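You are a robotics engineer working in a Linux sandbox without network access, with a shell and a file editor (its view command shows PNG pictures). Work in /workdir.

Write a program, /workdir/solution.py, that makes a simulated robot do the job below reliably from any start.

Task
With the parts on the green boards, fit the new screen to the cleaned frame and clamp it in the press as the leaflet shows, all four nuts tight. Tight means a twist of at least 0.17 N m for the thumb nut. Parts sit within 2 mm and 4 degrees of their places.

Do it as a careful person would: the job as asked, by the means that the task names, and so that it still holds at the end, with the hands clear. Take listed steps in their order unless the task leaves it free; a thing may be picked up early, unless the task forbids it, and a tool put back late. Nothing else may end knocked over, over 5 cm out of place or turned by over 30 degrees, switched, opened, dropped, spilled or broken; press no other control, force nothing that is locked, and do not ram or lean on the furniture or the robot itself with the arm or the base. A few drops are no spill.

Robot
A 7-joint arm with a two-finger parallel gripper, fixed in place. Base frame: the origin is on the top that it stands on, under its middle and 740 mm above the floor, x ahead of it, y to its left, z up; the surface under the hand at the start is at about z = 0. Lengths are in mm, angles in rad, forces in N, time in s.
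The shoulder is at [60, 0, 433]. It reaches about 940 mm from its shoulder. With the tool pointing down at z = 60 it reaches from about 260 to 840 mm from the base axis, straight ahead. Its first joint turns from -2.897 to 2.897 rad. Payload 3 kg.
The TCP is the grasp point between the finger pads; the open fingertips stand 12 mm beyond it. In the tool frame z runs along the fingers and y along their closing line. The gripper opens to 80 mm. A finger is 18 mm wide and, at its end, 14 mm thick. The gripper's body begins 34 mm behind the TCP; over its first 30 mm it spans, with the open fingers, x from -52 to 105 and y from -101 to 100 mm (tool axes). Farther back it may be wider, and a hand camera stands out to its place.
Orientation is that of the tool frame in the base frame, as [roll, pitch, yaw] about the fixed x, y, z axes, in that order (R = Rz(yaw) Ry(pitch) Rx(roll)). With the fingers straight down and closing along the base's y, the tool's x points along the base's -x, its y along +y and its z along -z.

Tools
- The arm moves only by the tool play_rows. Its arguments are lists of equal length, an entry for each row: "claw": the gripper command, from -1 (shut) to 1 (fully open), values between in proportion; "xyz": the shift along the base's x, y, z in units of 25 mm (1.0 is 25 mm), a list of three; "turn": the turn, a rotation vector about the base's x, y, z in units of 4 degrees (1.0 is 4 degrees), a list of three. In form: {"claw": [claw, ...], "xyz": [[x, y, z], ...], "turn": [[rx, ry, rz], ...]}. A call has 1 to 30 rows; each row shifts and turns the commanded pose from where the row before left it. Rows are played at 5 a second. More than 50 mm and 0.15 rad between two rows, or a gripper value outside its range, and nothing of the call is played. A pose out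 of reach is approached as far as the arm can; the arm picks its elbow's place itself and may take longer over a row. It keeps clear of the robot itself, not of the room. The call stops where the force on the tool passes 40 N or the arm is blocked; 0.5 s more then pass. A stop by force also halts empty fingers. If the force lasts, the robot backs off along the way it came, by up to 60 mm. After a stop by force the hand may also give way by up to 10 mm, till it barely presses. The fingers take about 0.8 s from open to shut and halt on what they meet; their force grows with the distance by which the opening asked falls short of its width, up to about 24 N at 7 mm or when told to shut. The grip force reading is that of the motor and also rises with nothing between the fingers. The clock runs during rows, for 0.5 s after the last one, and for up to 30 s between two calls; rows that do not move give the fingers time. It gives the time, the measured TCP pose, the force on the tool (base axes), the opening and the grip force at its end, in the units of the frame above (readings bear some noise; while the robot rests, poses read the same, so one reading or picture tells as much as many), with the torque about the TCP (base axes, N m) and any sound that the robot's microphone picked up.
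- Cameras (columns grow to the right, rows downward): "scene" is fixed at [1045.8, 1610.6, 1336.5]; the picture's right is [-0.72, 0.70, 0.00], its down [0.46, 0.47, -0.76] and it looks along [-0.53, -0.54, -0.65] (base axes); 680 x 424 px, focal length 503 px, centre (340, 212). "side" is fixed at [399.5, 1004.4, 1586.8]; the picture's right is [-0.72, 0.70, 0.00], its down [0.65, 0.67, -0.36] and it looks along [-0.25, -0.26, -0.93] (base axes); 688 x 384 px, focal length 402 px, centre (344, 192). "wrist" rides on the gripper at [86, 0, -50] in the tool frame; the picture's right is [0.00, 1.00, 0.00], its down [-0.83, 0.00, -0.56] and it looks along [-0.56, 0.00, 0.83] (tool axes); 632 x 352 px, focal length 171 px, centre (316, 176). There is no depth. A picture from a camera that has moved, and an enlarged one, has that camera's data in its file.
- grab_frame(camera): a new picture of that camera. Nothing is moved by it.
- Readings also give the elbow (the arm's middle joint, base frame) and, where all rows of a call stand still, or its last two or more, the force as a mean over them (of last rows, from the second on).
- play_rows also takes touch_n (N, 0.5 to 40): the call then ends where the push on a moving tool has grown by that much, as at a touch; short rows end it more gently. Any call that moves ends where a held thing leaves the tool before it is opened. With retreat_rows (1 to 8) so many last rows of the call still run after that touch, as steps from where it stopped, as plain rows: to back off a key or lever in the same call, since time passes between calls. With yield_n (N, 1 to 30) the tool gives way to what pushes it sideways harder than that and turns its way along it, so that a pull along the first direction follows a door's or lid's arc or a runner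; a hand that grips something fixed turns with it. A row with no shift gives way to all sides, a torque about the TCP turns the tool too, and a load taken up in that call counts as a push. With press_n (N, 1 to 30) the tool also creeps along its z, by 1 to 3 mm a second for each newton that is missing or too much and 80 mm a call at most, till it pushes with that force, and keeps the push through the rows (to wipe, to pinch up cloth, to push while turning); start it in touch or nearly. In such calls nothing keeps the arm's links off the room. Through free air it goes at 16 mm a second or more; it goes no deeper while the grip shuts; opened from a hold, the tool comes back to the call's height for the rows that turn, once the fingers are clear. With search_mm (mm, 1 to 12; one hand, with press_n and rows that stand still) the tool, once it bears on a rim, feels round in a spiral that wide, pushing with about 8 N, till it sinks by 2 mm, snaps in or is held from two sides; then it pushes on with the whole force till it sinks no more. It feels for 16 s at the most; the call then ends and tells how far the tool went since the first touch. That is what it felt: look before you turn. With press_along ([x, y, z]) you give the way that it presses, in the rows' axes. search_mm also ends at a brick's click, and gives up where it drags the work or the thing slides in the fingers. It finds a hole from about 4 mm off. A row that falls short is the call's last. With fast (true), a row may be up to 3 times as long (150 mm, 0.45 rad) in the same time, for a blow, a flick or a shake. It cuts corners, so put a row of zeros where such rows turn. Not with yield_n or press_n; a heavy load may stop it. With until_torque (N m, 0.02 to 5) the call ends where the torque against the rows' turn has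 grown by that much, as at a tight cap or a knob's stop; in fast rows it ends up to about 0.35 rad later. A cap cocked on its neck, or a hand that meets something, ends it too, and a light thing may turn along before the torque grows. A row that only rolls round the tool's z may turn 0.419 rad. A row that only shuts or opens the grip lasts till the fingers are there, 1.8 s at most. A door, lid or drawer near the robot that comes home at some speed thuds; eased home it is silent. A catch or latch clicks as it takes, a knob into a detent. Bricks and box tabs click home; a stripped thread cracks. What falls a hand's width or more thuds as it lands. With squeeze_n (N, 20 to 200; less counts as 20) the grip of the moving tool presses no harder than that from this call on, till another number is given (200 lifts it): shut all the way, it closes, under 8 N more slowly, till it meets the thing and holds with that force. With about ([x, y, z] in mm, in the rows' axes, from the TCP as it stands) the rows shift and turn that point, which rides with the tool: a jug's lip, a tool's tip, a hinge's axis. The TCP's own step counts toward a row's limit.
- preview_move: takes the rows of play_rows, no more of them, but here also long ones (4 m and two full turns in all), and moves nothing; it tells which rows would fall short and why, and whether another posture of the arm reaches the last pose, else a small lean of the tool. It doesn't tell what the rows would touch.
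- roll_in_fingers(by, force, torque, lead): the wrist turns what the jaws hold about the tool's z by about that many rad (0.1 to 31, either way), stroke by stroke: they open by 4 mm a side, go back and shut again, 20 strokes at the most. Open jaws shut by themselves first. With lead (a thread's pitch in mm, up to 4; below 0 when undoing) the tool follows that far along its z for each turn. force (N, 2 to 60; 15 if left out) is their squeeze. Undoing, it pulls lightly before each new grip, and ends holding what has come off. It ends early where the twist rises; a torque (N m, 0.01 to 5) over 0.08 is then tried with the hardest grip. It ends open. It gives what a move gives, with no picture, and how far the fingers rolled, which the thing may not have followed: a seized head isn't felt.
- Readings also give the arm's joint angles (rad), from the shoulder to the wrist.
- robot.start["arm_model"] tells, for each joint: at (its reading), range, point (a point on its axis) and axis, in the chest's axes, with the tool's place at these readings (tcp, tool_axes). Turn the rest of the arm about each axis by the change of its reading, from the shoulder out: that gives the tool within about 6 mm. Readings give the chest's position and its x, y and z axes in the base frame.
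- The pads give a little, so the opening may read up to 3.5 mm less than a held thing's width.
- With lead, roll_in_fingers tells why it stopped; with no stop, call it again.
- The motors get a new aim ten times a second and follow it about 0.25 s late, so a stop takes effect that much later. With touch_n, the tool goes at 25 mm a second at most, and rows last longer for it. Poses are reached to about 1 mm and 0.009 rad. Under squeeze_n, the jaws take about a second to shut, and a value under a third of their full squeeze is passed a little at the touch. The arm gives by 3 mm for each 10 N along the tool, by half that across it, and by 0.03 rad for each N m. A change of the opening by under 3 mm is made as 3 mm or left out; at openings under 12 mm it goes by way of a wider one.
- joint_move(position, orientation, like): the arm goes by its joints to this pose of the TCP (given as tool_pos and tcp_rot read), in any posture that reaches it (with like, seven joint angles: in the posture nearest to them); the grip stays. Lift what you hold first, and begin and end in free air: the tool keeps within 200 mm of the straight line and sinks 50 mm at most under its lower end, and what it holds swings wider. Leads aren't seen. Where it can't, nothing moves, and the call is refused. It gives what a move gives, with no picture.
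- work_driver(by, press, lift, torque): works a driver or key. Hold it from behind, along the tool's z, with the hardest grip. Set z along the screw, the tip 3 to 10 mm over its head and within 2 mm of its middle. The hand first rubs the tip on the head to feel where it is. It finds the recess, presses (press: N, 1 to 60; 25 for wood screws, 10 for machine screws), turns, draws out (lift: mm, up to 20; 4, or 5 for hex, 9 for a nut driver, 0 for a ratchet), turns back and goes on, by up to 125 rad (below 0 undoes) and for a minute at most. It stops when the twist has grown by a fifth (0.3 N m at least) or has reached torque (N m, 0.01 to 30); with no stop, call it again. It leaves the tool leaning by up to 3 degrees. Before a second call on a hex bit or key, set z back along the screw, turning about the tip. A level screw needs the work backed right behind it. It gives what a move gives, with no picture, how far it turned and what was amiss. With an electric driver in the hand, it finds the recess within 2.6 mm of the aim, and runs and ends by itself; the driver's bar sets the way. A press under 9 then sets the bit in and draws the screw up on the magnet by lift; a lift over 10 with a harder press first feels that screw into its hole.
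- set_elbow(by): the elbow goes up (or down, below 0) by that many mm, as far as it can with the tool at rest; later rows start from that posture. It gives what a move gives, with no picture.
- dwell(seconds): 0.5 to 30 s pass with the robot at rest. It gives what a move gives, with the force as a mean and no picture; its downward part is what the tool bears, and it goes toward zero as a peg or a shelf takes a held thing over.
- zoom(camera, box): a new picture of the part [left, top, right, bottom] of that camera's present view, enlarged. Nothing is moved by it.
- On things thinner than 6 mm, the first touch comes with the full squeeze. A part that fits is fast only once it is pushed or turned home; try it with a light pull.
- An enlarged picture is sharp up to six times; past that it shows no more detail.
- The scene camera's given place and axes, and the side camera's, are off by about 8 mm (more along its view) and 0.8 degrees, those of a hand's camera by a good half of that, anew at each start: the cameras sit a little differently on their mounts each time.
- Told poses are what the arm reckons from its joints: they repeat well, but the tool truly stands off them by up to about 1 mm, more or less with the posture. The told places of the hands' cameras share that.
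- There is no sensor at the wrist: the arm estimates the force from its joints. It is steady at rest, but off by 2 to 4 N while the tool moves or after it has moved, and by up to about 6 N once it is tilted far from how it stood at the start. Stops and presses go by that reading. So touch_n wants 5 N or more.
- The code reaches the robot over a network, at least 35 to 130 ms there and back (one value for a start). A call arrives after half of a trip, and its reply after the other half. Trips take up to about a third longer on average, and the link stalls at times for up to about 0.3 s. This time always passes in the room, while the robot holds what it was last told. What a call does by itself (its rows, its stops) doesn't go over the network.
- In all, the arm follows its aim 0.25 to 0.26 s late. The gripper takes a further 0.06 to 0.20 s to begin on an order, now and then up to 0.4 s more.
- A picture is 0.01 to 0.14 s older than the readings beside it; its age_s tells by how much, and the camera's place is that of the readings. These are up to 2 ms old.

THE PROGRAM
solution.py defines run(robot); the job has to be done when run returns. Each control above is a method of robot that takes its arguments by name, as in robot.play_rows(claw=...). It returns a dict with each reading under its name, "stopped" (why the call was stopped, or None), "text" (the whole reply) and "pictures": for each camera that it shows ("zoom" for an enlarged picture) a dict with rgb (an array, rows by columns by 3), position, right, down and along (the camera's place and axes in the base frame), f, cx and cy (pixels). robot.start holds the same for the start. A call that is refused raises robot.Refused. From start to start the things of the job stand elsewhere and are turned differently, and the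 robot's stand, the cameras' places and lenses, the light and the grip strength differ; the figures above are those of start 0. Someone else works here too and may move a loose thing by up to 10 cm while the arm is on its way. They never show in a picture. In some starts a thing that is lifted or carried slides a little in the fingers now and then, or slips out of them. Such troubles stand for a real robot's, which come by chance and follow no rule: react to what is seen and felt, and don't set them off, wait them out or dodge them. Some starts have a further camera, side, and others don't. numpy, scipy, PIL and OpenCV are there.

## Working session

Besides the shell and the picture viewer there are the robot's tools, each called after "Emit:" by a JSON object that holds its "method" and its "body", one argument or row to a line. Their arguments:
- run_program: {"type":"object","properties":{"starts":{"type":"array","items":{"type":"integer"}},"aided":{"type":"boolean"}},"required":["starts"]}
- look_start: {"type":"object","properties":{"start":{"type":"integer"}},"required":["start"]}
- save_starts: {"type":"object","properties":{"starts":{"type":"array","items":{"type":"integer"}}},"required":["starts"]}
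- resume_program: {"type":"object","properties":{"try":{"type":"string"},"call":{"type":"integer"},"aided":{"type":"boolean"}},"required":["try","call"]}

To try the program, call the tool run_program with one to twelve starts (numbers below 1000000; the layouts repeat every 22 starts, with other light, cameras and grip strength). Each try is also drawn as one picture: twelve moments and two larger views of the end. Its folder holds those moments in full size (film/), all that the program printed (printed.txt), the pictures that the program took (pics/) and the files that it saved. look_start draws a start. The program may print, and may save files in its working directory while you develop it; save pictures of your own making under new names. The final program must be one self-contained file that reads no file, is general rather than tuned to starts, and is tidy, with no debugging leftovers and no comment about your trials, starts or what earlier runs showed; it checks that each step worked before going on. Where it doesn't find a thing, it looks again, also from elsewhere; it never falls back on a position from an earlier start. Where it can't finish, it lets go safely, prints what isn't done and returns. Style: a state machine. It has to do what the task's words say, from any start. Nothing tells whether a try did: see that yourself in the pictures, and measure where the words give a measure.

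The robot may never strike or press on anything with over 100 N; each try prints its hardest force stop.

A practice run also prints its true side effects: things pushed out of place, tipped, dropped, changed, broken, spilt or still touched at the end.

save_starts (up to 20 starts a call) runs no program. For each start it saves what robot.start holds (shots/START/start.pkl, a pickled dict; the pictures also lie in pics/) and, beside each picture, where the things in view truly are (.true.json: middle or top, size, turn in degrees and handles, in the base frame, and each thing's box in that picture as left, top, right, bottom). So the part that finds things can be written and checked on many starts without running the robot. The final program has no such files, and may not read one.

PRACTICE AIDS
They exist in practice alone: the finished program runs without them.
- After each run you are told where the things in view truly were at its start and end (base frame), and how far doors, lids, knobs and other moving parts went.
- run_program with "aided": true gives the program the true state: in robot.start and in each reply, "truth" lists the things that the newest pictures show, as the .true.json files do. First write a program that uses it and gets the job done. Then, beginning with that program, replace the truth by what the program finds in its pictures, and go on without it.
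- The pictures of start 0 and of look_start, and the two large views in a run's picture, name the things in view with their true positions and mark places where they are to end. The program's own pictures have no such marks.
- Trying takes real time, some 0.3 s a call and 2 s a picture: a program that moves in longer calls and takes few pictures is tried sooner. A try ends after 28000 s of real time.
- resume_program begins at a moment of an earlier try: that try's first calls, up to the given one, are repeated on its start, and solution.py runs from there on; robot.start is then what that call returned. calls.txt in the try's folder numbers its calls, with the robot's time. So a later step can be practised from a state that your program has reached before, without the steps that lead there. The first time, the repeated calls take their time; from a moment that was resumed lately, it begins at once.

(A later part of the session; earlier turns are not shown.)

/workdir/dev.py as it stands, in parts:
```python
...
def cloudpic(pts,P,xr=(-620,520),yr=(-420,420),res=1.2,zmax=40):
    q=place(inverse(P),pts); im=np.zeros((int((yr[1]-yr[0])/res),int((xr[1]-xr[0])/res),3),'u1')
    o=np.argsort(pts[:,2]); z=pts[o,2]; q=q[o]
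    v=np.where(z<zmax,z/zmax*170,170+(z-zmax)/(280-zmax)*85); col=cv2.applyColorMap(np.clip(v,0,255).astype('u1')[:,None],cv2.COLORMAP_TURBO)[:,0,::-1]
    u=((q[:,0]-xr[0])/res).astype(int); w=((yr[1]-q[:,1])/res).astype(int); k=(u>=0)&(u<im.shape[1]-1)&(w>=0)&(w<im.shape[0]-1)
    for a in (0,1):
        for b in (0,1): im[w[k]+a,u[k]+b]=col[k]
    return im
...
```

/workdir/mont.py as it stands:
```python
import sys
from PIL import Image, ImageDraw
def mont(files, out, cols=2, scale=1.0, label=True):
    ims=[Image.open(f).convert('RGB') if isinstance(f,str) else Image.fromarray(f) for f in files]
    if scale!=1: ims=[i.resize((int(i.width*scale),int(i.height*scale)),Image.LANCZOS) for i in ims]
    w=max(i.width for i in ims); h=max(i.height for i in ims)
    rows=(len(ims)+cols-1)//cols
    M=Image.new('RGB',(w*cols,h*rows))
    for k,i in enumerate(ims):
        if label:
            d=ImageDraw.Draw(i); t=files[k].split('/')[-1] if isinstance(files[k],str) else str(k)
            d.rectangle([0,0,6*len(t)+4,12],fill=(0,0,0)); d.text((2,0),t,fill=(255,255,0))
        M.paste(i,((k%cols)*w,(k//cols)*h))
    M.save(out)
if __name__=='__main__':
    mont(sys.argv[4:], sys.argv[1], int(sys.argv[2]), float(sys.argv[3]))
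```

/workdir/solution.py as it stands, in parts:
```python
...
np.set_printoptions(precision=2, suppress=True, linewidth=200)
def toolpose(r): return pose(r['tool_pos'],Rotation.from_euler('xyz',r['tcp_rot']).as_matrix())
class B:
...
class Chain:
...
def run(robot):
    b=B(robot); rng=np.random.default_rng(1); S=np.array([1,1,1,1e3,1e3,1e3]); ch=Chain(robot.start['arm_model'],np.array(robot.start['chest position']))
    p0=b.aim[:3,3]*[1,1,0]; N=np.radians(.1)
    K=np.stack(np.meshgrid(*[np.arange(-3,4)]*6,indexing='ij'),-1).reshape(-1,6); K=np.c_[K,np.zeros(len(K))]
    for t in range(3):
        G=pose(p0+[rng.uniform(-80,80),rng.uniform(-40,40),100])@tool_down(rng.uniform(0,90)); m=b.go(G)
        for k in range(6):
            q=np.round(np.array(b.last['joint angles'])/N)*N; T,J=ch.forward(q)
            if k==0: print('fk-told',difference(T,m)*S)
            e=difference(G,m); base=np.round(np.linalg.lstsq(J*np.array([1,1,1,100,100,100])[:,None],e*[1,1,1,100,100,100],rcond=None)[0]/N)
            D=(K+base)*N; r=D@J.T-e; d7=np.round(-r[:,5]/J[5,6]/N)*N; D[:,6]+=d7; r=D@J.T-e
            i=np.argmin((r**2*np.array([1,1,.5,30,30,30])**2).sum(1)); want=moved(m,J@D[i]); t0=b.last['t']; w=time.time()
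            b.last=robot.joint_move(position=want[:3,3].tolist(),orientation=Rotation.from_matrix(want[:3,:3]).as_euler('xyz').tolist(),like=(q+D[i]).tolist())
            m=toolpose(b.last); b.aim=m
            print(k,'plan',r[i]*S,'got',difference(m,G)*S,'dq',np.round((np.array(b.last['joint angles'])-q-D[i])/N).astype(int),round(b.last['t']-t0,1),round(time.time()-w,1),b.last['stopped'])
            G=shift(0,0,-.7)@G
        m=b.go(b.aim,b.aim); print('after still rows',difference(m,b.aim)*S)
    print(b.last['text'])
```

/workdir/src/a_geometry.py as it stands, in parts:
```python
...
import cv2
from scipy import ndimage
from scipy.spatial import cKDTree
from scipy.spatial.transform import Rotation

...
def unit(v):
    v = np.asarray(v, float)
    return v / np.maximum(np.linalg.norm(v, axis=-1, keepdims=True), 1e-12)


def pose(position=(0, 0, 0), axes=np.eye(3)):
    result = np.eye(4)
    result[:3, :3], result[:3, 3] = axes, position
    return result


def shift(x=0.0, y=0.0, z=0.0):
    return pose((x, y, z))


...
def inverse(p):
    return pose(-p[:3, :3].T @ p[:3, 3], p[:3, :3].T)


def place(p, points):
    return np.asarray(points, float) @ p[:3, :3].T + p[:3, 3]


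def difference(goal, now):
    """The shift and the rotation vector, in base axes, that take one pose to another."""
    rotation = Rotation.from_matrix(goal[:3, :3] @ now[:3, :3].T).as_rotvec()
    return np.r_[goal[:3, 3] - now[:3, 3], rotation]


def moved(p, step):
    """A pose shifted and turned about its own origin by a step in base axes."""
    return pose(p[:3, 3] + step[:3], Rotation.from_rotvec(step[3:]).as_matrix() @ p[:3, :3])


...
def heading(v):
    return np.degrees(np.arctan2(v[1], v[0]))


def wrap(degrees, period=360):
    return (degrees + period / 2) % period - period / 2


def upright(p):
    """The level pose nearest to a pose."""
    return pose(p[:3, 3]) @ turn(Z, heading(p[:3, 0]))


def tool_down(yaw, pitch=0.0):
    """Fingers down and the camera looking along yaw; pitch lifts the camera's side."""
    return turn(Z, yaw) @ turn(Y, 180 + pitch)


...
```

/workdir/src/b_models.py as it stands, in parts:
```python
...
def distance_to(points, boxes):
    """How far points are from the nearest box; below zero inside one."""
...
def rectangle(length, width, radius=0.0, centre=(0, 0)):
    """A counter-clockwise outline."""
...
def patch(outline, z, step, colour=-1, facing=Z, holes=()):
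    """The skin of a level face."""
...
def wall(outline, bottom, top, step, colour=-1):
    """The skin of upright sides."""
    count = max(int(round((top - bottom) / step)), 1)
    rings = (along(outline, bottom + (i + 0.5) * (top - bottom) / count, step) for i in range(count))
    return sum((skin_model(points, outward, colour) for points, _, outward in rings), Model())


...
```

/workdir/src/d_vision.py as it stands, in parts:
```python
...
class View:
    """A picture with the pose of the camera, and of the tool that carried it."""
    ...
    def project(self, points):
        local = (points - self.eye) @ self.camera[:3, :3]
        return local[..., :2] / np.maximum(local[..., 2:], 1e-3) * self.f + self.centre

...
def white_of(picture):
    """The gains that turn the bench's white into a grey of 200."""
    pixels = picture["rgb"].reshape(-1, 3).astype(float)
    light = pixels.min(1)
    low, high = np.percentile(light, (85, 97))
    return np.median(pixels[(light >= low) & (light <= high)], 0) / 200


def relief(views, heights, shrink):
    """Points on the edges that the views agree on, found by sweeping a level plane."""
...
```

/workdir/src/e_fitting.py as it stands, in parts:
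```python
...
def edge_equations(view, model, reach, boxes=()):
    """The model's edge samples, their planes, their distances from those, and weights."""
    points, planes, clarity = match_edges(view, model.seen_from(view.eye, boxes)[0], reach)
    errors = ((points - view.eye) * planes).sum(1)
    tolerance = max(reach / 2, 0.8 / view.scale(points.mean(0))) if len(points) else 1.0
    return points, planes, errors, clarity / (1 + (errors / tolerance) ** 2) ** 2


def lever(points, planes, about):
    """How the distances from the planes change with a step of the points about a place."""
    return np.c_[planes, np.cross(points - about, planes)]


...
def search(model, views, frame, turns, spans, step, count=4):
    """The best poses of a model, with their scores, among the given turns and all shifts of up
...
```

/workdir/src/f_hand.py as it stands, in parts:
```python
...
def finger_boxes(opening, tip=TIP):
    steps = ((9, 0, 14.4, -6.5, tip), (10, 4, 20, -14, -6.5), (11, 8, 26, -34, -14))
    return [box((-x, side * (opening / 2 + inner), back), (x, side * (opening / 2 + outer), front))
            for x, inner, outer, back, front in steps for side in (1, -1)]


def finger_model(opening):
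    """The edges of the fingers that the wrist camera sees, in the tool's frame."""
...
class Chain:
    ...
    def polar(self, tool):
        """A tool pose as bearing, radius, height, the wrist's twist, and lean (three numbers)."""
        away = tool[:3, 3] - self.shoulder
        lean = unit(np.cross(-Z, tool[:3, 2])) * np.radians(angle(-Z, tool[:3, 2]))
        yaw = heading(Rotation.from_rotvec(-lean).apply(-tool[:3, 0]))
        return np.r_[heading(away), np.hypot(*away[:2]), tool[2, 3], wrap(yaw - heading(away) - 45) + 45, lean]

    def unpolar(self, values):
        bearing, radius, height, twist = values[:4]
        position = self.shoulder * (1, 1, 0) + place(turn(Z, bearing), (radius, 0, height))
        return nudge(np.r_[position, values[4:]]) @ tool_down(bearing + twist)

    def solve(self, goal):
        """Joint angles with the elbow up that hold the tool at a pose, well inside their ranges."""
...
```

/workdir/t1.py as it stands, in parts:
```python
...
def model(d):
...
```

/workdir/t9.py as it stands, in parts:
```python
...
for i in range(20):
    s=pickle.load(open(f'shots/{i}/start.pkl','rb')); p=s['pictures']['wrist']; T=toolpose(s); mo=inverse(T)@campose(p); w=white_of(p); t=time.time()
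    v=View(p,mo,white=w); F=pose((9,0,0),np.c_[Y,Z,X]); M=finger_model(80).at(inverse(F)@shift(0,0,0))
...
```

View /workdir/v/a.png

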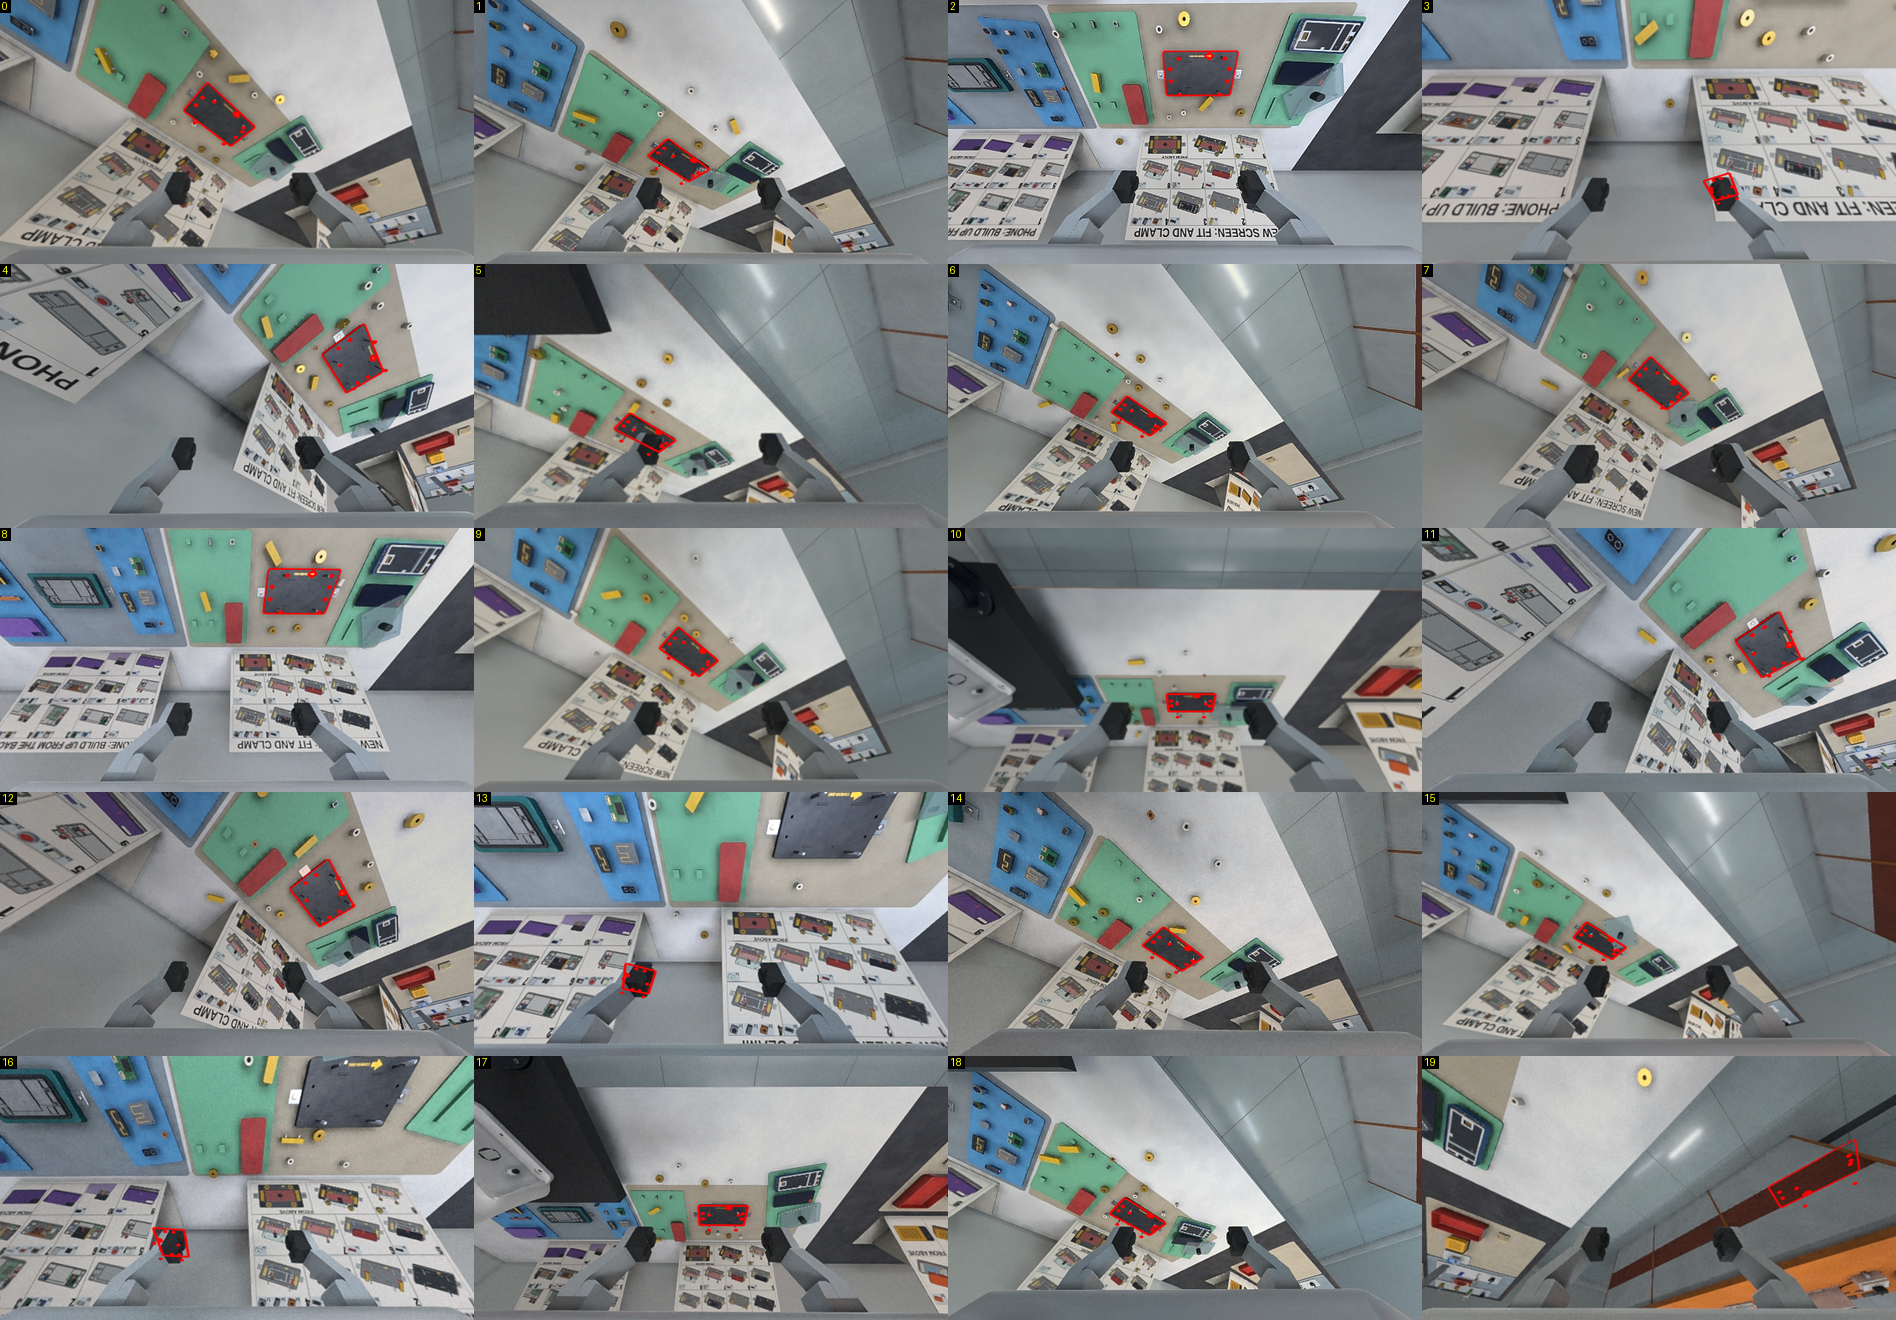

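```bash
cd /workdir && cat > src/g_arm.py <<'E'


class Trouble(Exception):
    """Something didn't go as planned; the step is tried again."""


class Dropped(Trouble):
    """The held thing has left the fingers."""


class Arm:
    """Moves the tool and works the fingers. Every move starts from the measured pose."""

    def __init__(self, robot):
        self.robot, self.chain, self.claw = robot, Chain(robot.start), 1.0
        self.read(robot.start)

    def read(self, reply):
        self.reply = reply
        self.tool = pose(reply["tool_pos"], Rotation.from_euler("xyz", reply["tcp_rot"]).as_matrix())
        self.joints, self.opening = np.array(reply["joint angles"]), reply["opening"]
        self.force = np.array(reply["ft_force"])
        return reply["stopped"]

    def play(self, steps, **options):
        """Plays steps of six numbers as rows. Gives why they were stopped, if they were."""
        for first in range(0, len(steps), 30):
            rows = np.array(steps[first:first + 30])
            stopped = self.read(self.robot.play_rows(claw=[self.claw] * len(rows), xyz=(rows[:, :3] / 25).tolist(),
                                                     turn=(np.degrees(rows[:, 3:]) / 4).tolist(), **options))
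            if stopped:
                return stopped
        return None

    def steps_through(self, goals, stride):
        steps, last = [], self.tool
        for goal in goals:
            step = difference(goal, last)
            count = int(max(np.linalg.norm(step[:3]) / stride, np.linalg.norm(step[3:]) / 0.14)) + 1
            steps, last = steps + [step / count] * count, goal
        return steps

    def move(self, *goals, stride=40.0):
        """Moves through free air."""
        stopped = self.play(self.steps_through(goals, stride))
        if stopped:
            raise Trouble(f"a move was stopped: {stopped}")
        if np.linalg.norm(self.tool[:3, 3] - goals[-1][:3, 3]) > 6:
            raise Trouble("a move fell short")

    def feel(self, goal, stride=1.0, touch=6.0):
        """Moves slowly until it gets there or touches something. Tells whether it touched."""
        return bool(self.play(self.steps_through([goal], stride), touch_n=touch))

    def settle(self, goal, points, tolerance, tries=12, slack=0.5):
        """Corrects the pose until points of the tool's frame are within tolerance of their
        places sideways, and within slack in height."""
        for _ in range(tries):
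            errors = place(goal, points) - place(self.tool, points)
            if np.hypot(*errors[:, :2].T).max() < tolerance and abs(errors[:, 2].mean()) < slack:
                return
            self.move(moved(self.tool, 0.8 * difference(goal, self.tool)))

    def set_opening(self, opening):
        self.claw = float(np.clip(opening / 40 - 1, -1, 1))
        self.play([np.zeros(6)])

    def take_posture(self, goal):
        """Goes by the joints to a pose in free air, with the elbow up."""
        joints = self.chain.solve(goal)
        if joints is not None:
            orientation = Rotation.from_matrix(goal[:3, :3]).as_euler("xyz")
            self.read(self.robot.joint_move(position=goal[:3, 3].tolist(), orientation=orientation.tolist(),
                                            like=joints.tolist()))

    def arc(self, start, goal, stride=40.0):
        """Poses that swing round the base from start to goal, the way that the wrist can turn."""
        a, b = self.chain.polar(start), self.chain.polar(goal)
        change = abs(b - a)
        length = np.linalg.norm((np.radians(change[0]) * max(a[1], b[1]), change[1], change[2]))
        turning = np.radians(abs((b - a)[0] + (b - a)[3])) + np.linalg.norm(change[4:])
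        count = int(max(length / stride, turning / 0.135)) + 1
        return [self.chain.unpolar(a + (b - a) * (i + 1) / count) for i in range(count)]


class Camera:
    """The wrist camera. Its true place on the hand is measured on the fingers and the press."""

    WIDE, MIDDLE = (120, 0, 512, 218), (160, 45, 472, 219)

    def __init__(self, arm):
        self.arm = arm
        self.lens = picture = arm.robot.start["pictures"]["wrist"]
        axes = Rotation.from_matrix(np.c_[picture["right"], picture["down"], picture["along"]]).as_matrix()
        self.mount = inverse(arm.tool) @ pose(picture["position"], axes)
        self.white = white_of(picture)
        self.finger_views = []

    def view(self, picture):
        return View(picture, self.arm.tool @ self.mount, self.arm.tool, self.white)

    def zoom(self, bounds):
        return self.view(self.arm.robot.zoom(camera="wrist", box=[float(b) for b in bounds])["pictures"]["zoom"])

    def shoot(self, points):
        """An enlarged picture that holds the given points."""
        whole = self.view(self.lens)
        pixels = np.clip(whole.project(np.asarray(points)), 0, whole.size)
        shape = whole.size / whole.size[0]
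        size = shape * np.clip((np.ptp(pixels, axis=0) / shape).max(), whole.size[0] / 6, whole.size[0])
        corner = np.clip((pixels.min(0) + pixels.max(0) - size) / 2, 0, whole.size - size)
        return self.zoom(np.r_[corner, corner + size])

    def shoot_around(self, middle, radius):
        return self.shoot(middle + radius * np.array([X, -X, Y, -Y]) @ self.arm.tool[:3, :3].T)

    def look_at_fingers(self):
        """Keeps a picture of the empty fingers, and sets the camera's place by it."""
        fingers = finger_model(self.arm.opening)
        view = self.shoot(place(self.arm.tool, fingers.edges[:, POINT] * (1, 1.25, 1.6)))
        view.camera, view.tool, where = self.mount, np.eye(4), np.eye(4)
        if not self.finger_views:
            front = pose((9, 0, 0), np.c_[Y, Z, X])
            where = search(fingers.at(inverse(front)), [view], front, [np.eye(4)], (14, 18, 18), 1.0)[0][1] @ inverse(front)
        where, _ = fit(fingers, where, [view], (2, 1.5, 1, 0.7, 0.5), (30, 30, 30, 0.005, 0.005, 0.005))
        self.mount = inverse(where) @ self.mount
        self.finger_views.append((view, fingers))

    def calibrate(self, model, where, views, reaches):
        """Fits the camera's place and the pose of a level thing together. Gives that pose."""
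        for reach in reaches:
            matrix, pull = np.diag([0.01, 0.01, 0.01, 10, 10, 10, 0.01, 0.01, 0.01, 1e9, 1e9, 10]), np.zeros(12)
            for view, thing, moves in [(v, model.at(where), 1) for v in views] + [(*f, 0) for f in self.finger_views]:
                view.camera = view.tool @ self.mount
                points, planes, errors, weights = edge_equations(view, thing, reach if moves else 0.5)
                own = -lever(place(inverse(view.tool), points), planes @ view.tool[:3, :3], self.mount[:3, 3])
                change = np.c_[own, moves * lever(points, planes, where[:3, 3])]
                weights = weights * (min(view.scale(where[:3, 3]) / 2, 1) ** 2 if moves else 10)
                matrix += change.T @ (change * weights[:, None])
                pull -= change.T @ (weights * errors)
            step = np.linalg.solve(matrix, pull)
            self.mount, where = moved(self.mount, step[:6]), upright(moved(where, step[6:]))
        for view in views:
            view.camera = view.tool @ self.mount
        return where
E
cat > src/h_bench.py <<'E'


# ----------------------------------------------------------------------------------------------
# What stands on the bench, as points, and ways through the room that keep clear of it.
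# ----------------------------------------------------------------------------------------------

STAND = box((-215, -145, 65), (155, 220, 105))


def thinned(points, cell):
    return points[np.unique(np.round(points / cell), axis=0, return_index=True)[1]]


def agreed(clouds, radius):
    """The points that the relief of another view bears out."""
    trees = [cKDTree(cloud) for cloud in clouds]
    kept = []
    for cloud in clouds:
        near = sum(np.isfinite(tree.query(cloud, [3], distance_upper_bound=radius)[0][:, 0]) for tree in trees)
        kept.append(cloud[near >= 2])
    return np.vstack(kept)


def clusters(points, gap):
    """The points in groups that lie more than a gap apart."""
    pairs = cKDTree(points).query_pairs(gap, output_type="ndarray")
    links = coo_matrix((np.ones(len(pairs)), pairs.T), (len(points),) * 2)
    count, labels = connected_components(links, directed=False)
    return [points[labels == label] for label in range(count)]


def tall_things(points):
    """The outsides of leaflets and other large things, closed down to the bench."""
    hulls = [np.zeros((0, 3))]
    points = thinned(points[(points[:, 2] > 55) & (distance_to(points, [STAND]) > 25)], 5)
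    for group in clusters(points, 12):
        if len(group) > 150:
            hull = ConvexHull(np.vstack([group, group * (1, 1, 0)]), qhull_options="QJ")
            low, high = hull.min_bound - 20, hull.max_bound + 20
            cells = np.mgrid[low[0]:high[0]:7, low[1]:high[1]:7, 20:high[2]:7].reshape(3, -1).T
            outside = np.full(len(cells), -np.inf)
            for face in hull.equations:
                outside = np.maximum(outside, cells @ face[:3] + face[3])
            hulls.append(cells[abs(outside) < 5])
    return np.vstack(hulls)


def box_skin(middle, half, step):
    outline = rectangle(2 * half[0], 2 * half[1])
    return place(middle, (wall(outline, -half[2], half[2], step) + patch(outline, half[2], step)).skin[:, POINT])


def lowest(tool, boxes):
    return min(place(tool, middle[:3, 3])[2] - abs(tool[2, :3] @ middle[:3, :3]) @ half for middle, half in boxes)


def clearance(tool, boxes, points, limit):
    """How far boxes of the tool's frame are from the bench and from points, up to a limit."""
    bottom = lowest(tool, boxes)
    local = place(inverse(tool), points[points[:, 2] > bottom - limit])
    result = min(bottom, limit)
    for middle, half in boxes:
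        near = local[(abs(local - middle[:3, 3]) < abs(middle[:3, :3]) @ half + limit).all(1)]
        result = distance_to(near, [(middle, half)]).min(initial=result)
    return result
E
python3 - <<'E'
s=open('/workdir/src/a_geometry.py').read()
s=s.replace('''from scipy import ndimage
from scipy.spatial import cKDTree
''','''from scipy.sparse import coo_matrix
from scipy.sparse.csgraph import connected_components
from scipy.spatial import ConvexHull, cKDTree
''')
open('/workdir/src/a_geometry.py','w').write(s)
E
cat > src/i_scout.py <<'E'


class Scout:
    """Looks at the bench, keeps its map, and takes the hand from place to place."""

    def __init__(self, arm, camera):
        self.arm, self.camera = arm, camera
        self.press = None
        self.tall = box_skin(*STAND, 8)
        self.low = np.zeros((0, 3))
        self.survey_views = []

    def obstacles(self):
        return np.vstack([self.tall, self.low])

    def way(self, start, goal, boxes, margin=10.0):
        """The lowest clear way between two poses, as legs of poses; None if there is none."""
        points, base = self.obstacles(), min(start[2, 3], goal[2, 3])
        for height in np.r_[base:base + 100:10, base + 100:480:30]:
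            a, b = (shift(z=max(height - p[2, 3], 0)) @ p for p in (start, goal))
            if all(clearance(p, boxes, points, margin) >= margin for p in self.arm.arc(a, b, 15)[::-1] + [a]):
                legs = [[a], self.arm.arc(a, b), [goal]]
                return [leg for leg, last in zip(legs, (start, a, b)) if abs(difference(leg[-1], last)).max() > 0.005]
        return None

    def travel(self, goal, load=()):
        boxes = HAND_BOXES + finger_boxes(self.arm.opening) + list(load)
        legs = self.way(self.arm.tool, goal, boxes)
        if legs is None:
            raise Trouble("there is no clear way")
        for leg in legs:
            self.arm.move(*leg, stride=45)

    def eye_at(self, point, yaw, pitch):
        """The tool's pose that has the camera at a point."""
        turned = tool_down(yaw, pitch)
        return shift(*(point - place(turned, self.camera.mount[:3, 3]))) @ turned

    def find_press(self):
        arm, camera = self.arm, self.camera
        arm.move(shift(z=max(400 - arm.tool[2, 3], 0)) @ arm.tool)
        first = arm.chain.polar(arm.tool)[0]
        for bearing in sorted((first, 0, 60, -60, 120, -120), key=lambda b: abs(b - first)):
            arm.take_posture(arm.chain.unpolar(np.r_[bearing, 450, 430, 0, 0, 0, 0]) @ turn(Y, 12))
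            view = camera.zoom((60, 0, 572, 212))
            below = pose((*view.eye[:2], 12)) @ turn(Z, bearing) @ shift(x=120)
            for _, guess in search(PRESS, [view], below, [turn(Z, a) for a in range(0, 360, 5)], (330, 550, 0), 5.0, 3):
                close = camera.shoot_around(guess[:3, 3], 125)
                _, guess = search(PRESS, [close], guess, [turn(Z, a + b) for a in (0, 180) for b in range(-8, 9, 2)], (16, 16, 6), 2.0)[0]
                where, score = fit(PRESS, guess, [close], (4, 3, 2, 1.5, 1), (30, 30, 5, 0.003, 0.003, 1))
                if score > 0.4:
                    self.press = upright(where)
                    return
        raise Trouble("the press isn't to be seen")

    def overhead(self, x, y, z, pitch):
        """A reachable pose near the one with the camera over a place of the press's frame."""
        tool = self.eye_at(place(self.press, (x, y, z)), heading(-self.press[:3, 1]), pitch)
        away = (tool[:3, 3] - self.arm.chain.shoulder) * (1, 1, 0)
        tool = shift(*(unit(away) * np.clip(np.linalg.norm(away), 290, 760) - away)) @ tool
        for _ in range(12):
            if self.arm.chain.solve(tool) is not None:
                return tool
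            tool = shift(*(unit(away) * (20 if np.linalg.norm(away) < 450 else -20))) @ tool
        return None

    def pictures_from(self, tools, bounds):
        views = []
        for tool in tools:
            if tool is not None and all(np.linalg.norm((tool - view.tool)[:3, 3]) > 40 for view in views):
                self.arm.move(*self.arm.arc(self.arm.tool, tool), stride=45)
                views.append(self.camera.zoom(bounds))
        return views

    def survey(self):
        """Flies over the bench and maps it."""
        arm, camera = self.arm, self.camera
        arm.move(shift(z=max(340 - arm.tool[2, 3], 0)) @ arm.tool)
        columns = (-340, -160, 20, 200)
        spots = [(x, y) for y, order in ((170, 1), (10, -1), (-150, 1)) for x in columns[::order]]
        views = self.pictures_from([self.overhead(x, y, 410, 25) for x, y in spots], camera.MIDDLE)
        spots = ((-60, 60, 420), (-130, 60, 460), (-130, 130, 410), (-200, 60, 420))
        fronts = self.pictures_from([self.overhead(*spot, -18) for spot in spots], camera.WIDE)
        self.press = camera.calibrate(PRESS, self.press, views + fronts, (6, 4, 3, 2, 1.5))
        self.low = thinned(agreed(relief(views, np.arange(-6, 60, 2.0), 2), 3), 2)
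        self.tall = np.vstack([box_skin(*STAND, 8), tall_things(agreed(relief(fronts, np.arange(-10, 310, 4.0), 2), 6))])
        self.survey_views = views + fronts

    def viewpoints(self, target, height, yaws=()):
        """Three clear and reachable poses from which the camera sees a point from different sides."""
        boxes, points = HAND_BOXES + finger_boxes(self.arm.opening), self.obstacles()
        now = heading(-self.arm.tool[:3, 0])
        patterns = ((15, ((-0.45, 0.4), (-0.45, -0.4), (0.25, 0))), (0, ((-0.75, 0.35), (-0.75, -0.35), (-0.15, 0))),
                    (-20, ((-1.1, 0.35), (-1.1, -0.35), (-0.5, 0))))
        options = [(abs(wrap(yaw - now)) / 90 + 2 * rank + 6 * (scale - 1), yaw, rank, scale)
                   for yaw in yaws or now + np.arange(0, 360, 30) for rank in range(3) for scale in (1, 1.25, 1.6, 2.2)]
        for _, yaw, rank, scale in sorted(options):
            pitch, offsets = patterns[rank]
            eyes = [target + place(turn(Z, yaw), (x, y, 1)) * height * scale for x, y in offsets]
            tools = [self.eye_at(eye, yaw, pitch) for eye in eyes]
            if (all(clearance(shift(z=rise) @ tool, boxes, points, 15) >= 15 for tool in tools for rise in (0, 40, 80, 140))
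                    and all(cKDTree(np.linspace(eye, target + 15 * Z, 40)).query(self.tall)[0].min() > 10 for eye in eyes)
                    and all(self.arm.chain.solve(tool) is not None for tool in tools)):
                return sorted(tools, key=lambda tool: np.linalg.norm((tool - self.arm.tool)[:3, 3]))
        raise Trouble("there is no place to look from")

    def inspect(self, target, radius, height, yaws=()):
        """Three close pictures of a place."""
        views = []
        for tool in self.viewpoints(target, height, yaws):
            self.travel(tool)
            views.append(self.camera.shoot_around(target, radius))
        return views

    def measure_press(self):
        views = self.inspect(self.press[:3, 3], 90, 190, [heading(-self.press[:3, 1]) + a for a in (0, 20, -20)])
        self.arm.set_opening(30)
        self.camera.look_at_fingers()
        self.arm.set_opening(80)
        views += self.inspect(self.press[:3, 3], 105, 190, [heading(self.press[:3, 0]) + a for a in (0, 20, -20)])
        self.press = self.camera.calibrate(PRESS, self.press, views, (3, 2, 1.5, 1, 0.8, 0.6, 0.6))
        return views
E
cat > devtail.py <<'E'


# ---- development only
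import pickle, time, traceback
np.set_printoptions(precision=2, suppress=True, linewidth=200)
LOG = []
TRUTH = {}
def pack(v): return dict(rgb=v.raw, f=v.f, centre=v.centre, camera=v.camera, tool=v.tool, white=v.white)
_vi = View.__init__
def _init(self, picture, camera, tool=None, white=(1., 1., 1.)):
    _vi(self, picture, camera, tool, white); self.raw = picture['rgb']; self.white = white
View.__init__ = _init
def keep(tag, views=(), **k): LOG.append(dict(tag=tag, views=[pack(v) for v in views], **k))
class Spy:
    def __init__(s, robot): s.r = robot; s.start = robot.start; s.Refused = robot.Refused; s.n = 0; s.note(robot.start)
    def note(s, r):
        T = r.get('truth', [])
        for t in T if isinstance(T, list) else T['things']: TRUTH[(t['name'], tuple(t['centre']))] = t
    def __getattr__(s, name):
        def call(**k):
            r = getattr(s.r, name)(**k); s.n += 1; s.note(r)
            if r.get('stopped'): print('  call', s.n, name, 'STOP', r['stopped'])
            return r
        return call
def save():
    with open('log.pkl', 'wb') as f: pickle.dump(dict(log=LOG, truth=list(TRUTH.values())), f)
E
cat > exp.py <<'E'
def run(robot):
    robot=Spy(robot); arm=Arm(robot); cam=Camera(arm); sc=Scout(arm,cam)
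    try:
        cam.look_at_fingers(); m0=cam.mount; sc.find_press(); p0=sc.press; sc.survey(); m1=cam.mount; p1=sc.press
        keep('survey',sc.survey_views,low=sc.low,tall=sc.tall,press=sc.press)
        V=sc.measure_press(); S=np.array([1,1,1,1e3,1e3,1e3])
        keep('press',V,press=sc.press,mount=cam.mount); keep('fingers',[f[0] for f in cam.finger_views])
        print(difference(m0,cam.mount)*S,difference(m1,cam.mount)*S,difference(p1,sc.press)*S,sc.press[2,3])
        for t in list(TRUTH.values()):
            n=t['name']
            if not any(k in n for k in ('cleaned phone frame','selfie','earpiece','replacement screen','pressure pad','press plate','end stop','stop sleeve','thumb nut','fingerprint')): continue
            big=max(t['size'])>100
            try: keep(n,sc.inspect(np.array(t['centre']),95 if big else 45,190 if big else 160),truth=t)
            except Trouble as e: print(n,t['centre'],e)
    except Exception: traceback.print_exc()
    save()
E
cat > build.sh <<'E'
#!/bin/bash
# build.sh [final | file...]
cd /workdir; cat src/[a-z]_*.py > solution.py
if [ "$1" != final ]; then cat devtail.py "$@" >> solution.py; fi
python3 -m py_compile solution.py && wc -l solution.py
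E
chmod +x build.sh; ./build.sh exp.py
```

```text
948 solution.py
```

Emit:
{"method": "run_program", "body": {
  "starts": [0,4],
  "aided": true
}}

```text
start 0: the program ran to its end; ended at 170 s after 155 calls; force stops 0; side effects: none; picture: runs/012_start0/film.png
truly, at the start (base frame, mm): cleaned phone frame middle [680.0, 449.0, 17.0], turned -140.0 degrees; selfie camera middle [399.0, 128.0, 15.0], turned -135.0 degrees; earpiece middle [364.0, 93.0, 15.0], turned -135.0 degrees; replacement screen middle [730.0, 390.0, 14.0], turned -140.0 degrees; pressure pad middle [535.0, -5.0, 17.0], turned -45.0 degrees; press plate middle [802.0, 364.0, 29.0], turned -122.0 degrees; end stop middle [487.0, 237.0, 9.0], turned -176.0 degrees; end stop middle [451.0, -63.0, 13.0], turned 85.0 degrees; stop sleeve middle [528.0, 278.0, 8.0], turned -15.0 degrees; stop sleeve middle [609.0, 43.0, 8.0], turned 64.0 degrees; stop sleeve middle [478.0, 144.0, 8.0], turned -2.0 degrees; stop sleeve middle [615.0, 104.0, 8.0], turned -170.0 degrees; thumb nut middle [720.0, 110.0, 8.0], turned -21.0 degrees; thumb nut middle [772.0, 155.0, 8.0], turned -173.0 degrees; thumb nut middle [540.0, 346.0, 8.0], turned -110.0 degrees; thumb nut middle [437.0, 180.0, 12.0], turned -47.0 degrees
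truly, at the end (base frame, mm): cleaned phone frame middle [680.0, 449.0, 17.0], turned -140.0 degrees; selfie camera middle [399.0, 128.0, 15.0], turned -135.0 degrees; fingerprint reader middle [258.0, 98.0, 2.0], turned 49.0 degrees; replacement screen middle [730.0, 390.0, 14.0], turned -140.0 degrees; pressure pad middle [535.0, -5.0, 17.0], turned -45.0 degrees; press plate middle [802.0, 364.0, 29.0], turned -122.0 degrees; end stop middle [487.0, 237.0, 9.0], turned -176.0 degrees; end stop middle [451.0, -63.0, 13.0], turned 85.0 degrees; thumb nut middle [720.0, 110.0, 8.0], turned -21.0 degrees; thumb nut middle [772.0, 155.0, 8.0], turned -173.0 degrees; thumb nut middle [540.0, 346.0, 8.0], turned -110.0 degrees; thumb nut middle [437.0, 180.0, 12.0], turned -47.0 degrees; ear speaker middle [263.0, -13.0, 16.0], turned -135.0 degrees; front camera middle [233.0, -42.0, 16.0], turned -135.0 degrees; main camera middle [204.0, -72.0, 17.0], turned -135.0 degrees; green main board middle [308.0, -74.0, 15.0], turned -135.0 degrees
[ 0.22 -0.5   0.63 -2.12 -6.05 -3.  ] [-0.03  0.09  0.08  3.05 -0.39  0.18] [-0.87 -0.44 -0.91  0.    0.    0.99] 12.598759841977753

start 4: the program ran to its end; ended at 146 s after 137 calls; force stops 0; side effects: none; picture: runs/012_start4/film.png
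truly, at the start (base frame, mm): cleaned phone frame middle [625.0, 434.0, 17.0], turned -149.0 degrees; selfie camera middle [293.0, 93.0, 15.0], turned -135.0 degrees; fingerprint reader middle [453.0, 26.0, 2.0], turned -97.0 degrees; replacement screen middle [666.0, 368.0, 21.0], turned -148.0 degrees; pressure pad middle [429.0, -40.0, 17.0], turned -45.0 degrees; press plate middle [776.0, 362.0, 23.0], turned 113.0 degrees; end stop middle [559.0, 50.0, 9.0], turned 98.0 degrees; end stop middle [398.0, -124.0, 14.0], turned 115.0 degrees; stop sleeve middle [397.0, 235.0, 8.0], turned -90.0 degrees; stop sleeve middle [355.0, 134.0, 8.0], turned 118.0 degrees; stop sleeve middle [320.0, 82.0, 13.0], turned 133.0 degrees; thumb nut middle [647.0, 137.0, 8.0], turned 129.0 degrees; thumb nut middle [391.0, 67.0, 10.0], turned 69.0 degrees; thumb nut middle [510.0, -8.0, 8.0], turned 11.0 degrees; thumb nut middle [254.0, 192.0, 8.0], turned 168.0 degrees; camera glass middle [283.0, -233.0, 15.0], turned -135.0 degrees
truly, at the end (base frame, mm): cleaned phone frame middle [625.0, 434.0, 17.0], turned -149.0 degrees; selfie camera middle [293.0, 93.0, 15.0], turned -135.0 degrees; earpiece middle [258.0, 57.0, 15.0], turned -135.0 degrees; fingerprint reader middle [453.0, 26.0, 2.0], turned -97.0 degrees; replacement screen middle [666.0, 368.0, 21.0], turned -148.0 degrees; pressure pad middle [429.0, -40.0, 17.0], turned -45.0 degrees; press plate middle [776.0, 362.0, 23.0], turned 113.0 degrees; end stop middle [559.0, 50.0, 9.0], turned 98.0 degrees; end stop middle [398.0, -124.0, 14.0], turned 115.0 degrees; stop sleeve middle [397.0, 235.0, 8.0], turned -90.0 degrees; stop sleeve middle [231.0, 93.0, 8.0], turned 168.0 degrees; stop sleeve middle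 [355.0, 134.0, 8.0], turned 118.0 degrees; stop sleeve middle [320.0, 82.0, 13.0], turned 133.0 degrees; thumb nut middle [647.0, 137.0, 8.0], turned 129.0 degrees; thumb nut middle [391.0, 67.0, 10.0], turned 69.0 degrees; thumb nut middle [510.0, -8.0, 8.0], turned 11.0 degrees
[-0.1  -0.37 -0.09 -0.21  1.16 -3.07] [ 0.06  0.03  0.24  0.8  -2.29 -0.1 ] [ 0.31 -1.08 -0.04  0.    0.    0.43] 12.355867156755854
stop sleeve [320.0, 82.0, 13.0] a move fell short
thumb nut [254.0, 192.0, 8.0] a move fell short
earpiece [258.0, 57.0, 15.0] a move fell short
stop sleeve [231.0, 93.0, 8.0] a move fell short
```

```bash
cd /workdir && cat >> dev.py <<'E'
def unpack(d):
    v=View(dict(rgb=d['rgb'],f=d['f'],cx=d['centre'][0]+.5,cy=d['centre'][1]+.5),d['camera'],d['tool'],d['white']); return v
def load(run):
    L=pickle.load(open(f'/workdir/runs/{run}/log.pkl','rb'))
    return L['log'],L['truth']
def views(e): return [unpack(d) for d in e['views']]
def u8(v): return np.clip(v.rgb,0,255).astype('u1')
E
cat > t10.py <<'E'
exec(open('dev.py').read())
ims=[]
for r in ('012_start0','012_start4'):
    L,T=load(r); e=L[0]; ims.append(cloudpic(np.vstack([e['low'],e['tall']]),e['press'],xr=(-760,520),yr=(-460,420),res=1.36)); print(len(e['low']),len(e['tall']))
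V=views(e); ims+=[np.hstack([u8(V[-1]),u8(V[0])])[:,:940],np.hstack([u8(V[4]),u8(V[-5])])[:,:940]]
mont(ims,'v/a.png',2)
E
python3 t10.py; tail -5 runs/012_start4/calls.txt
```

```text
24281 15980
27274 16227
133 138.4 s play_rows
134 138.4 s zoom
135 139.3 s play_rows
136 141.1 s play_rows
137 146.3 s play_rows
```

View /workdir/v/a.png

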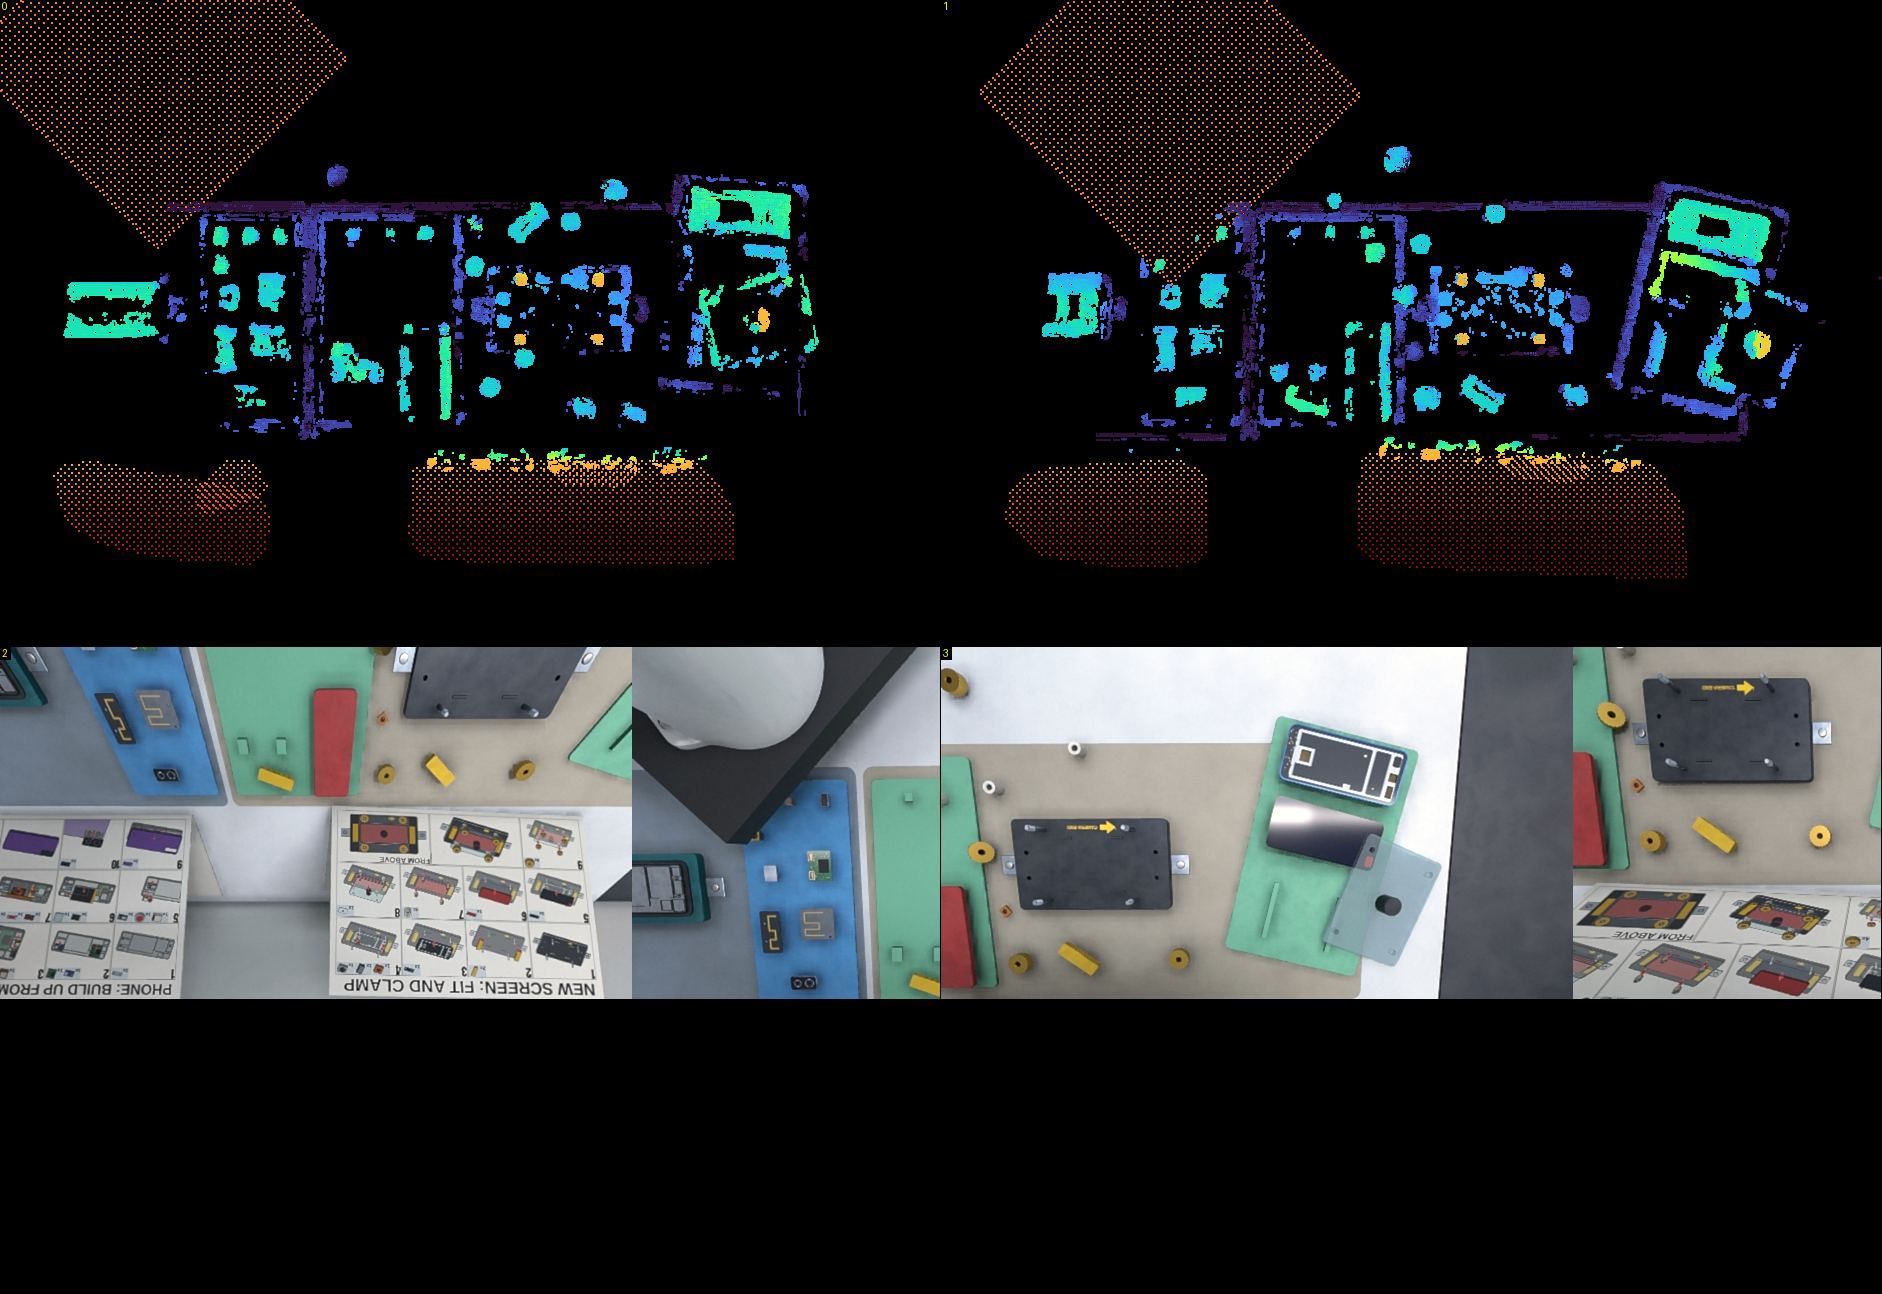

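```bash
cd /workdir && cat > exp.py <<'E'
def run(robot):
    robot=Spy(robot); arm=Arm(robot); rng=np.random.default_rng(0); out=[]
    arm.move(shift(z=100)@arm.tool)
    for bearing in (-20,15,45):
      for twist in (-90,0,90,180):
        arm.take_posture(arm.chain.unpolar(np.r_[bearing,400,250,twist,0,0,0]))
        for k in range(40):
            near=k<32
            r=rng.uniform(130,330) if near else rng.uniform(740,880); z=rng.choice([15,15,50,100,160,300]); l=np.radians(rng.uniform(0,45))*(k%3>0); a=rng.uniform(0,7)
            G=arm.chain.unpolar(np.r_[bearing,r,z,twist+rng.uniform(-25,25),l*np.cos(a),l*np.sin(a),0])
            q=arm.chain.solve(G)
            if q is None and k%4: continue
            st=np.array([difference(G,arm.tool)])
            try: t=robot.preview_move(claw=[1],xyz=(st[:,:3]/25).tolist(),turn=(np.degrees(st[:,3:])/4).tolist())['text']
            except Exception as e: t='EXC '+str(e)
            out.append((G,q,t,clearance(G,HAND_BOXES+finger_boxes(80),box_skin(*STAND,8),60)))
    keep('p',out=out,model=robot.start['arm_model']); save()
E
./build.sh exp.py
```

```text
949 solution.py
```

Emit:
{"method": "run_program", "body": {
  "starts": [15],
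  "aided": true
}}

```text
start 15: the program ran to its end; ended at 67 s after 255 calls; force stops 0; side effects: none; picture: runs/013_start15/film.png
truly, at the start (base frame, mm): cleaned phone frame middle [698.0, 416.0, 17.0], turned -143.0 degrees; replacement screen middle [745.0, 354.0, 14.0], turned -143.0 degrees; pressure pad middle [500.0, -40.0, 17.0], turned -45.0 degrees; press plate middle [514.0, 245.0, 23.0], turned 12.0 degrees; end stop middle [449.0, -88.0, 16.0], turned -135.0 degrees; end stop middle [598.0, 2.0, 9.0], turned 106.0 degrees; stop sleeve middle [237.0, 62.0, 8.0], turned 107.0 degrees; stop sleeve middle [311.0, 168.0, 8.0], turned -88.0 degrees; stop sleeve middle [341.0, -51.0, 13.0], turned -158.0 degrees; thumb nut middle [472.0, -160.0, 13.0], turned 61.0 degrees; thumb nut middle [319.0, 22.0, 13.0], turned 45.0 degrees; thumb nut middle [687.0, 74.0, 8.0], turned -84.0 degrees; thumb nut middle [351.0, 223.0, 8.0], turned -89.0 degrees
truly, at the end (base frame, mm): cleaned phone frame middle [698.0, 416.0, 17.0], turned -143.0 degrees; replacement screen middle [745.0, 354.0, 14.0], turned -143.0 degrees; pressure pad middle [500.0, -40.0, 17.0], turned -45.0 degrees; press plate middle [514.0, 245.0, 23.0], turned 12.0 degrees; end stop middle [449.0, -88.0, 16.0], turned -135.0 degrees; end stop middle [598.0, 2.0, 9.0], turned 106.0 degrees; stop sleeve middle [678.0, 134.0, 8.0], turned 175.0 degrees; stop sleeve middle [237.0, 62.0, 8.0], turned 107.0 degrees; stop sleeve middle [311.0, 168.0, 8.0], turned -88.0 degrees; stop sleeve middle [341.0, -51.0, 13.0], turned -158.0 degrees; thumb nut middle [472.0, -160.0, 13.0], turned 61.0 degrees; thumb nut middle [319.0, 22.0, 13.0], turned 45.0 degrees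; thumb nut middle [687.0, 74.0, 8.0], turned -84.0 degrees; thumb nut middle [351.0, 223.0, 8.0], turned -89.0 degrees; wide green parts board middle [412.0, -26.0, 7.0], turned -135.0 degrees
```

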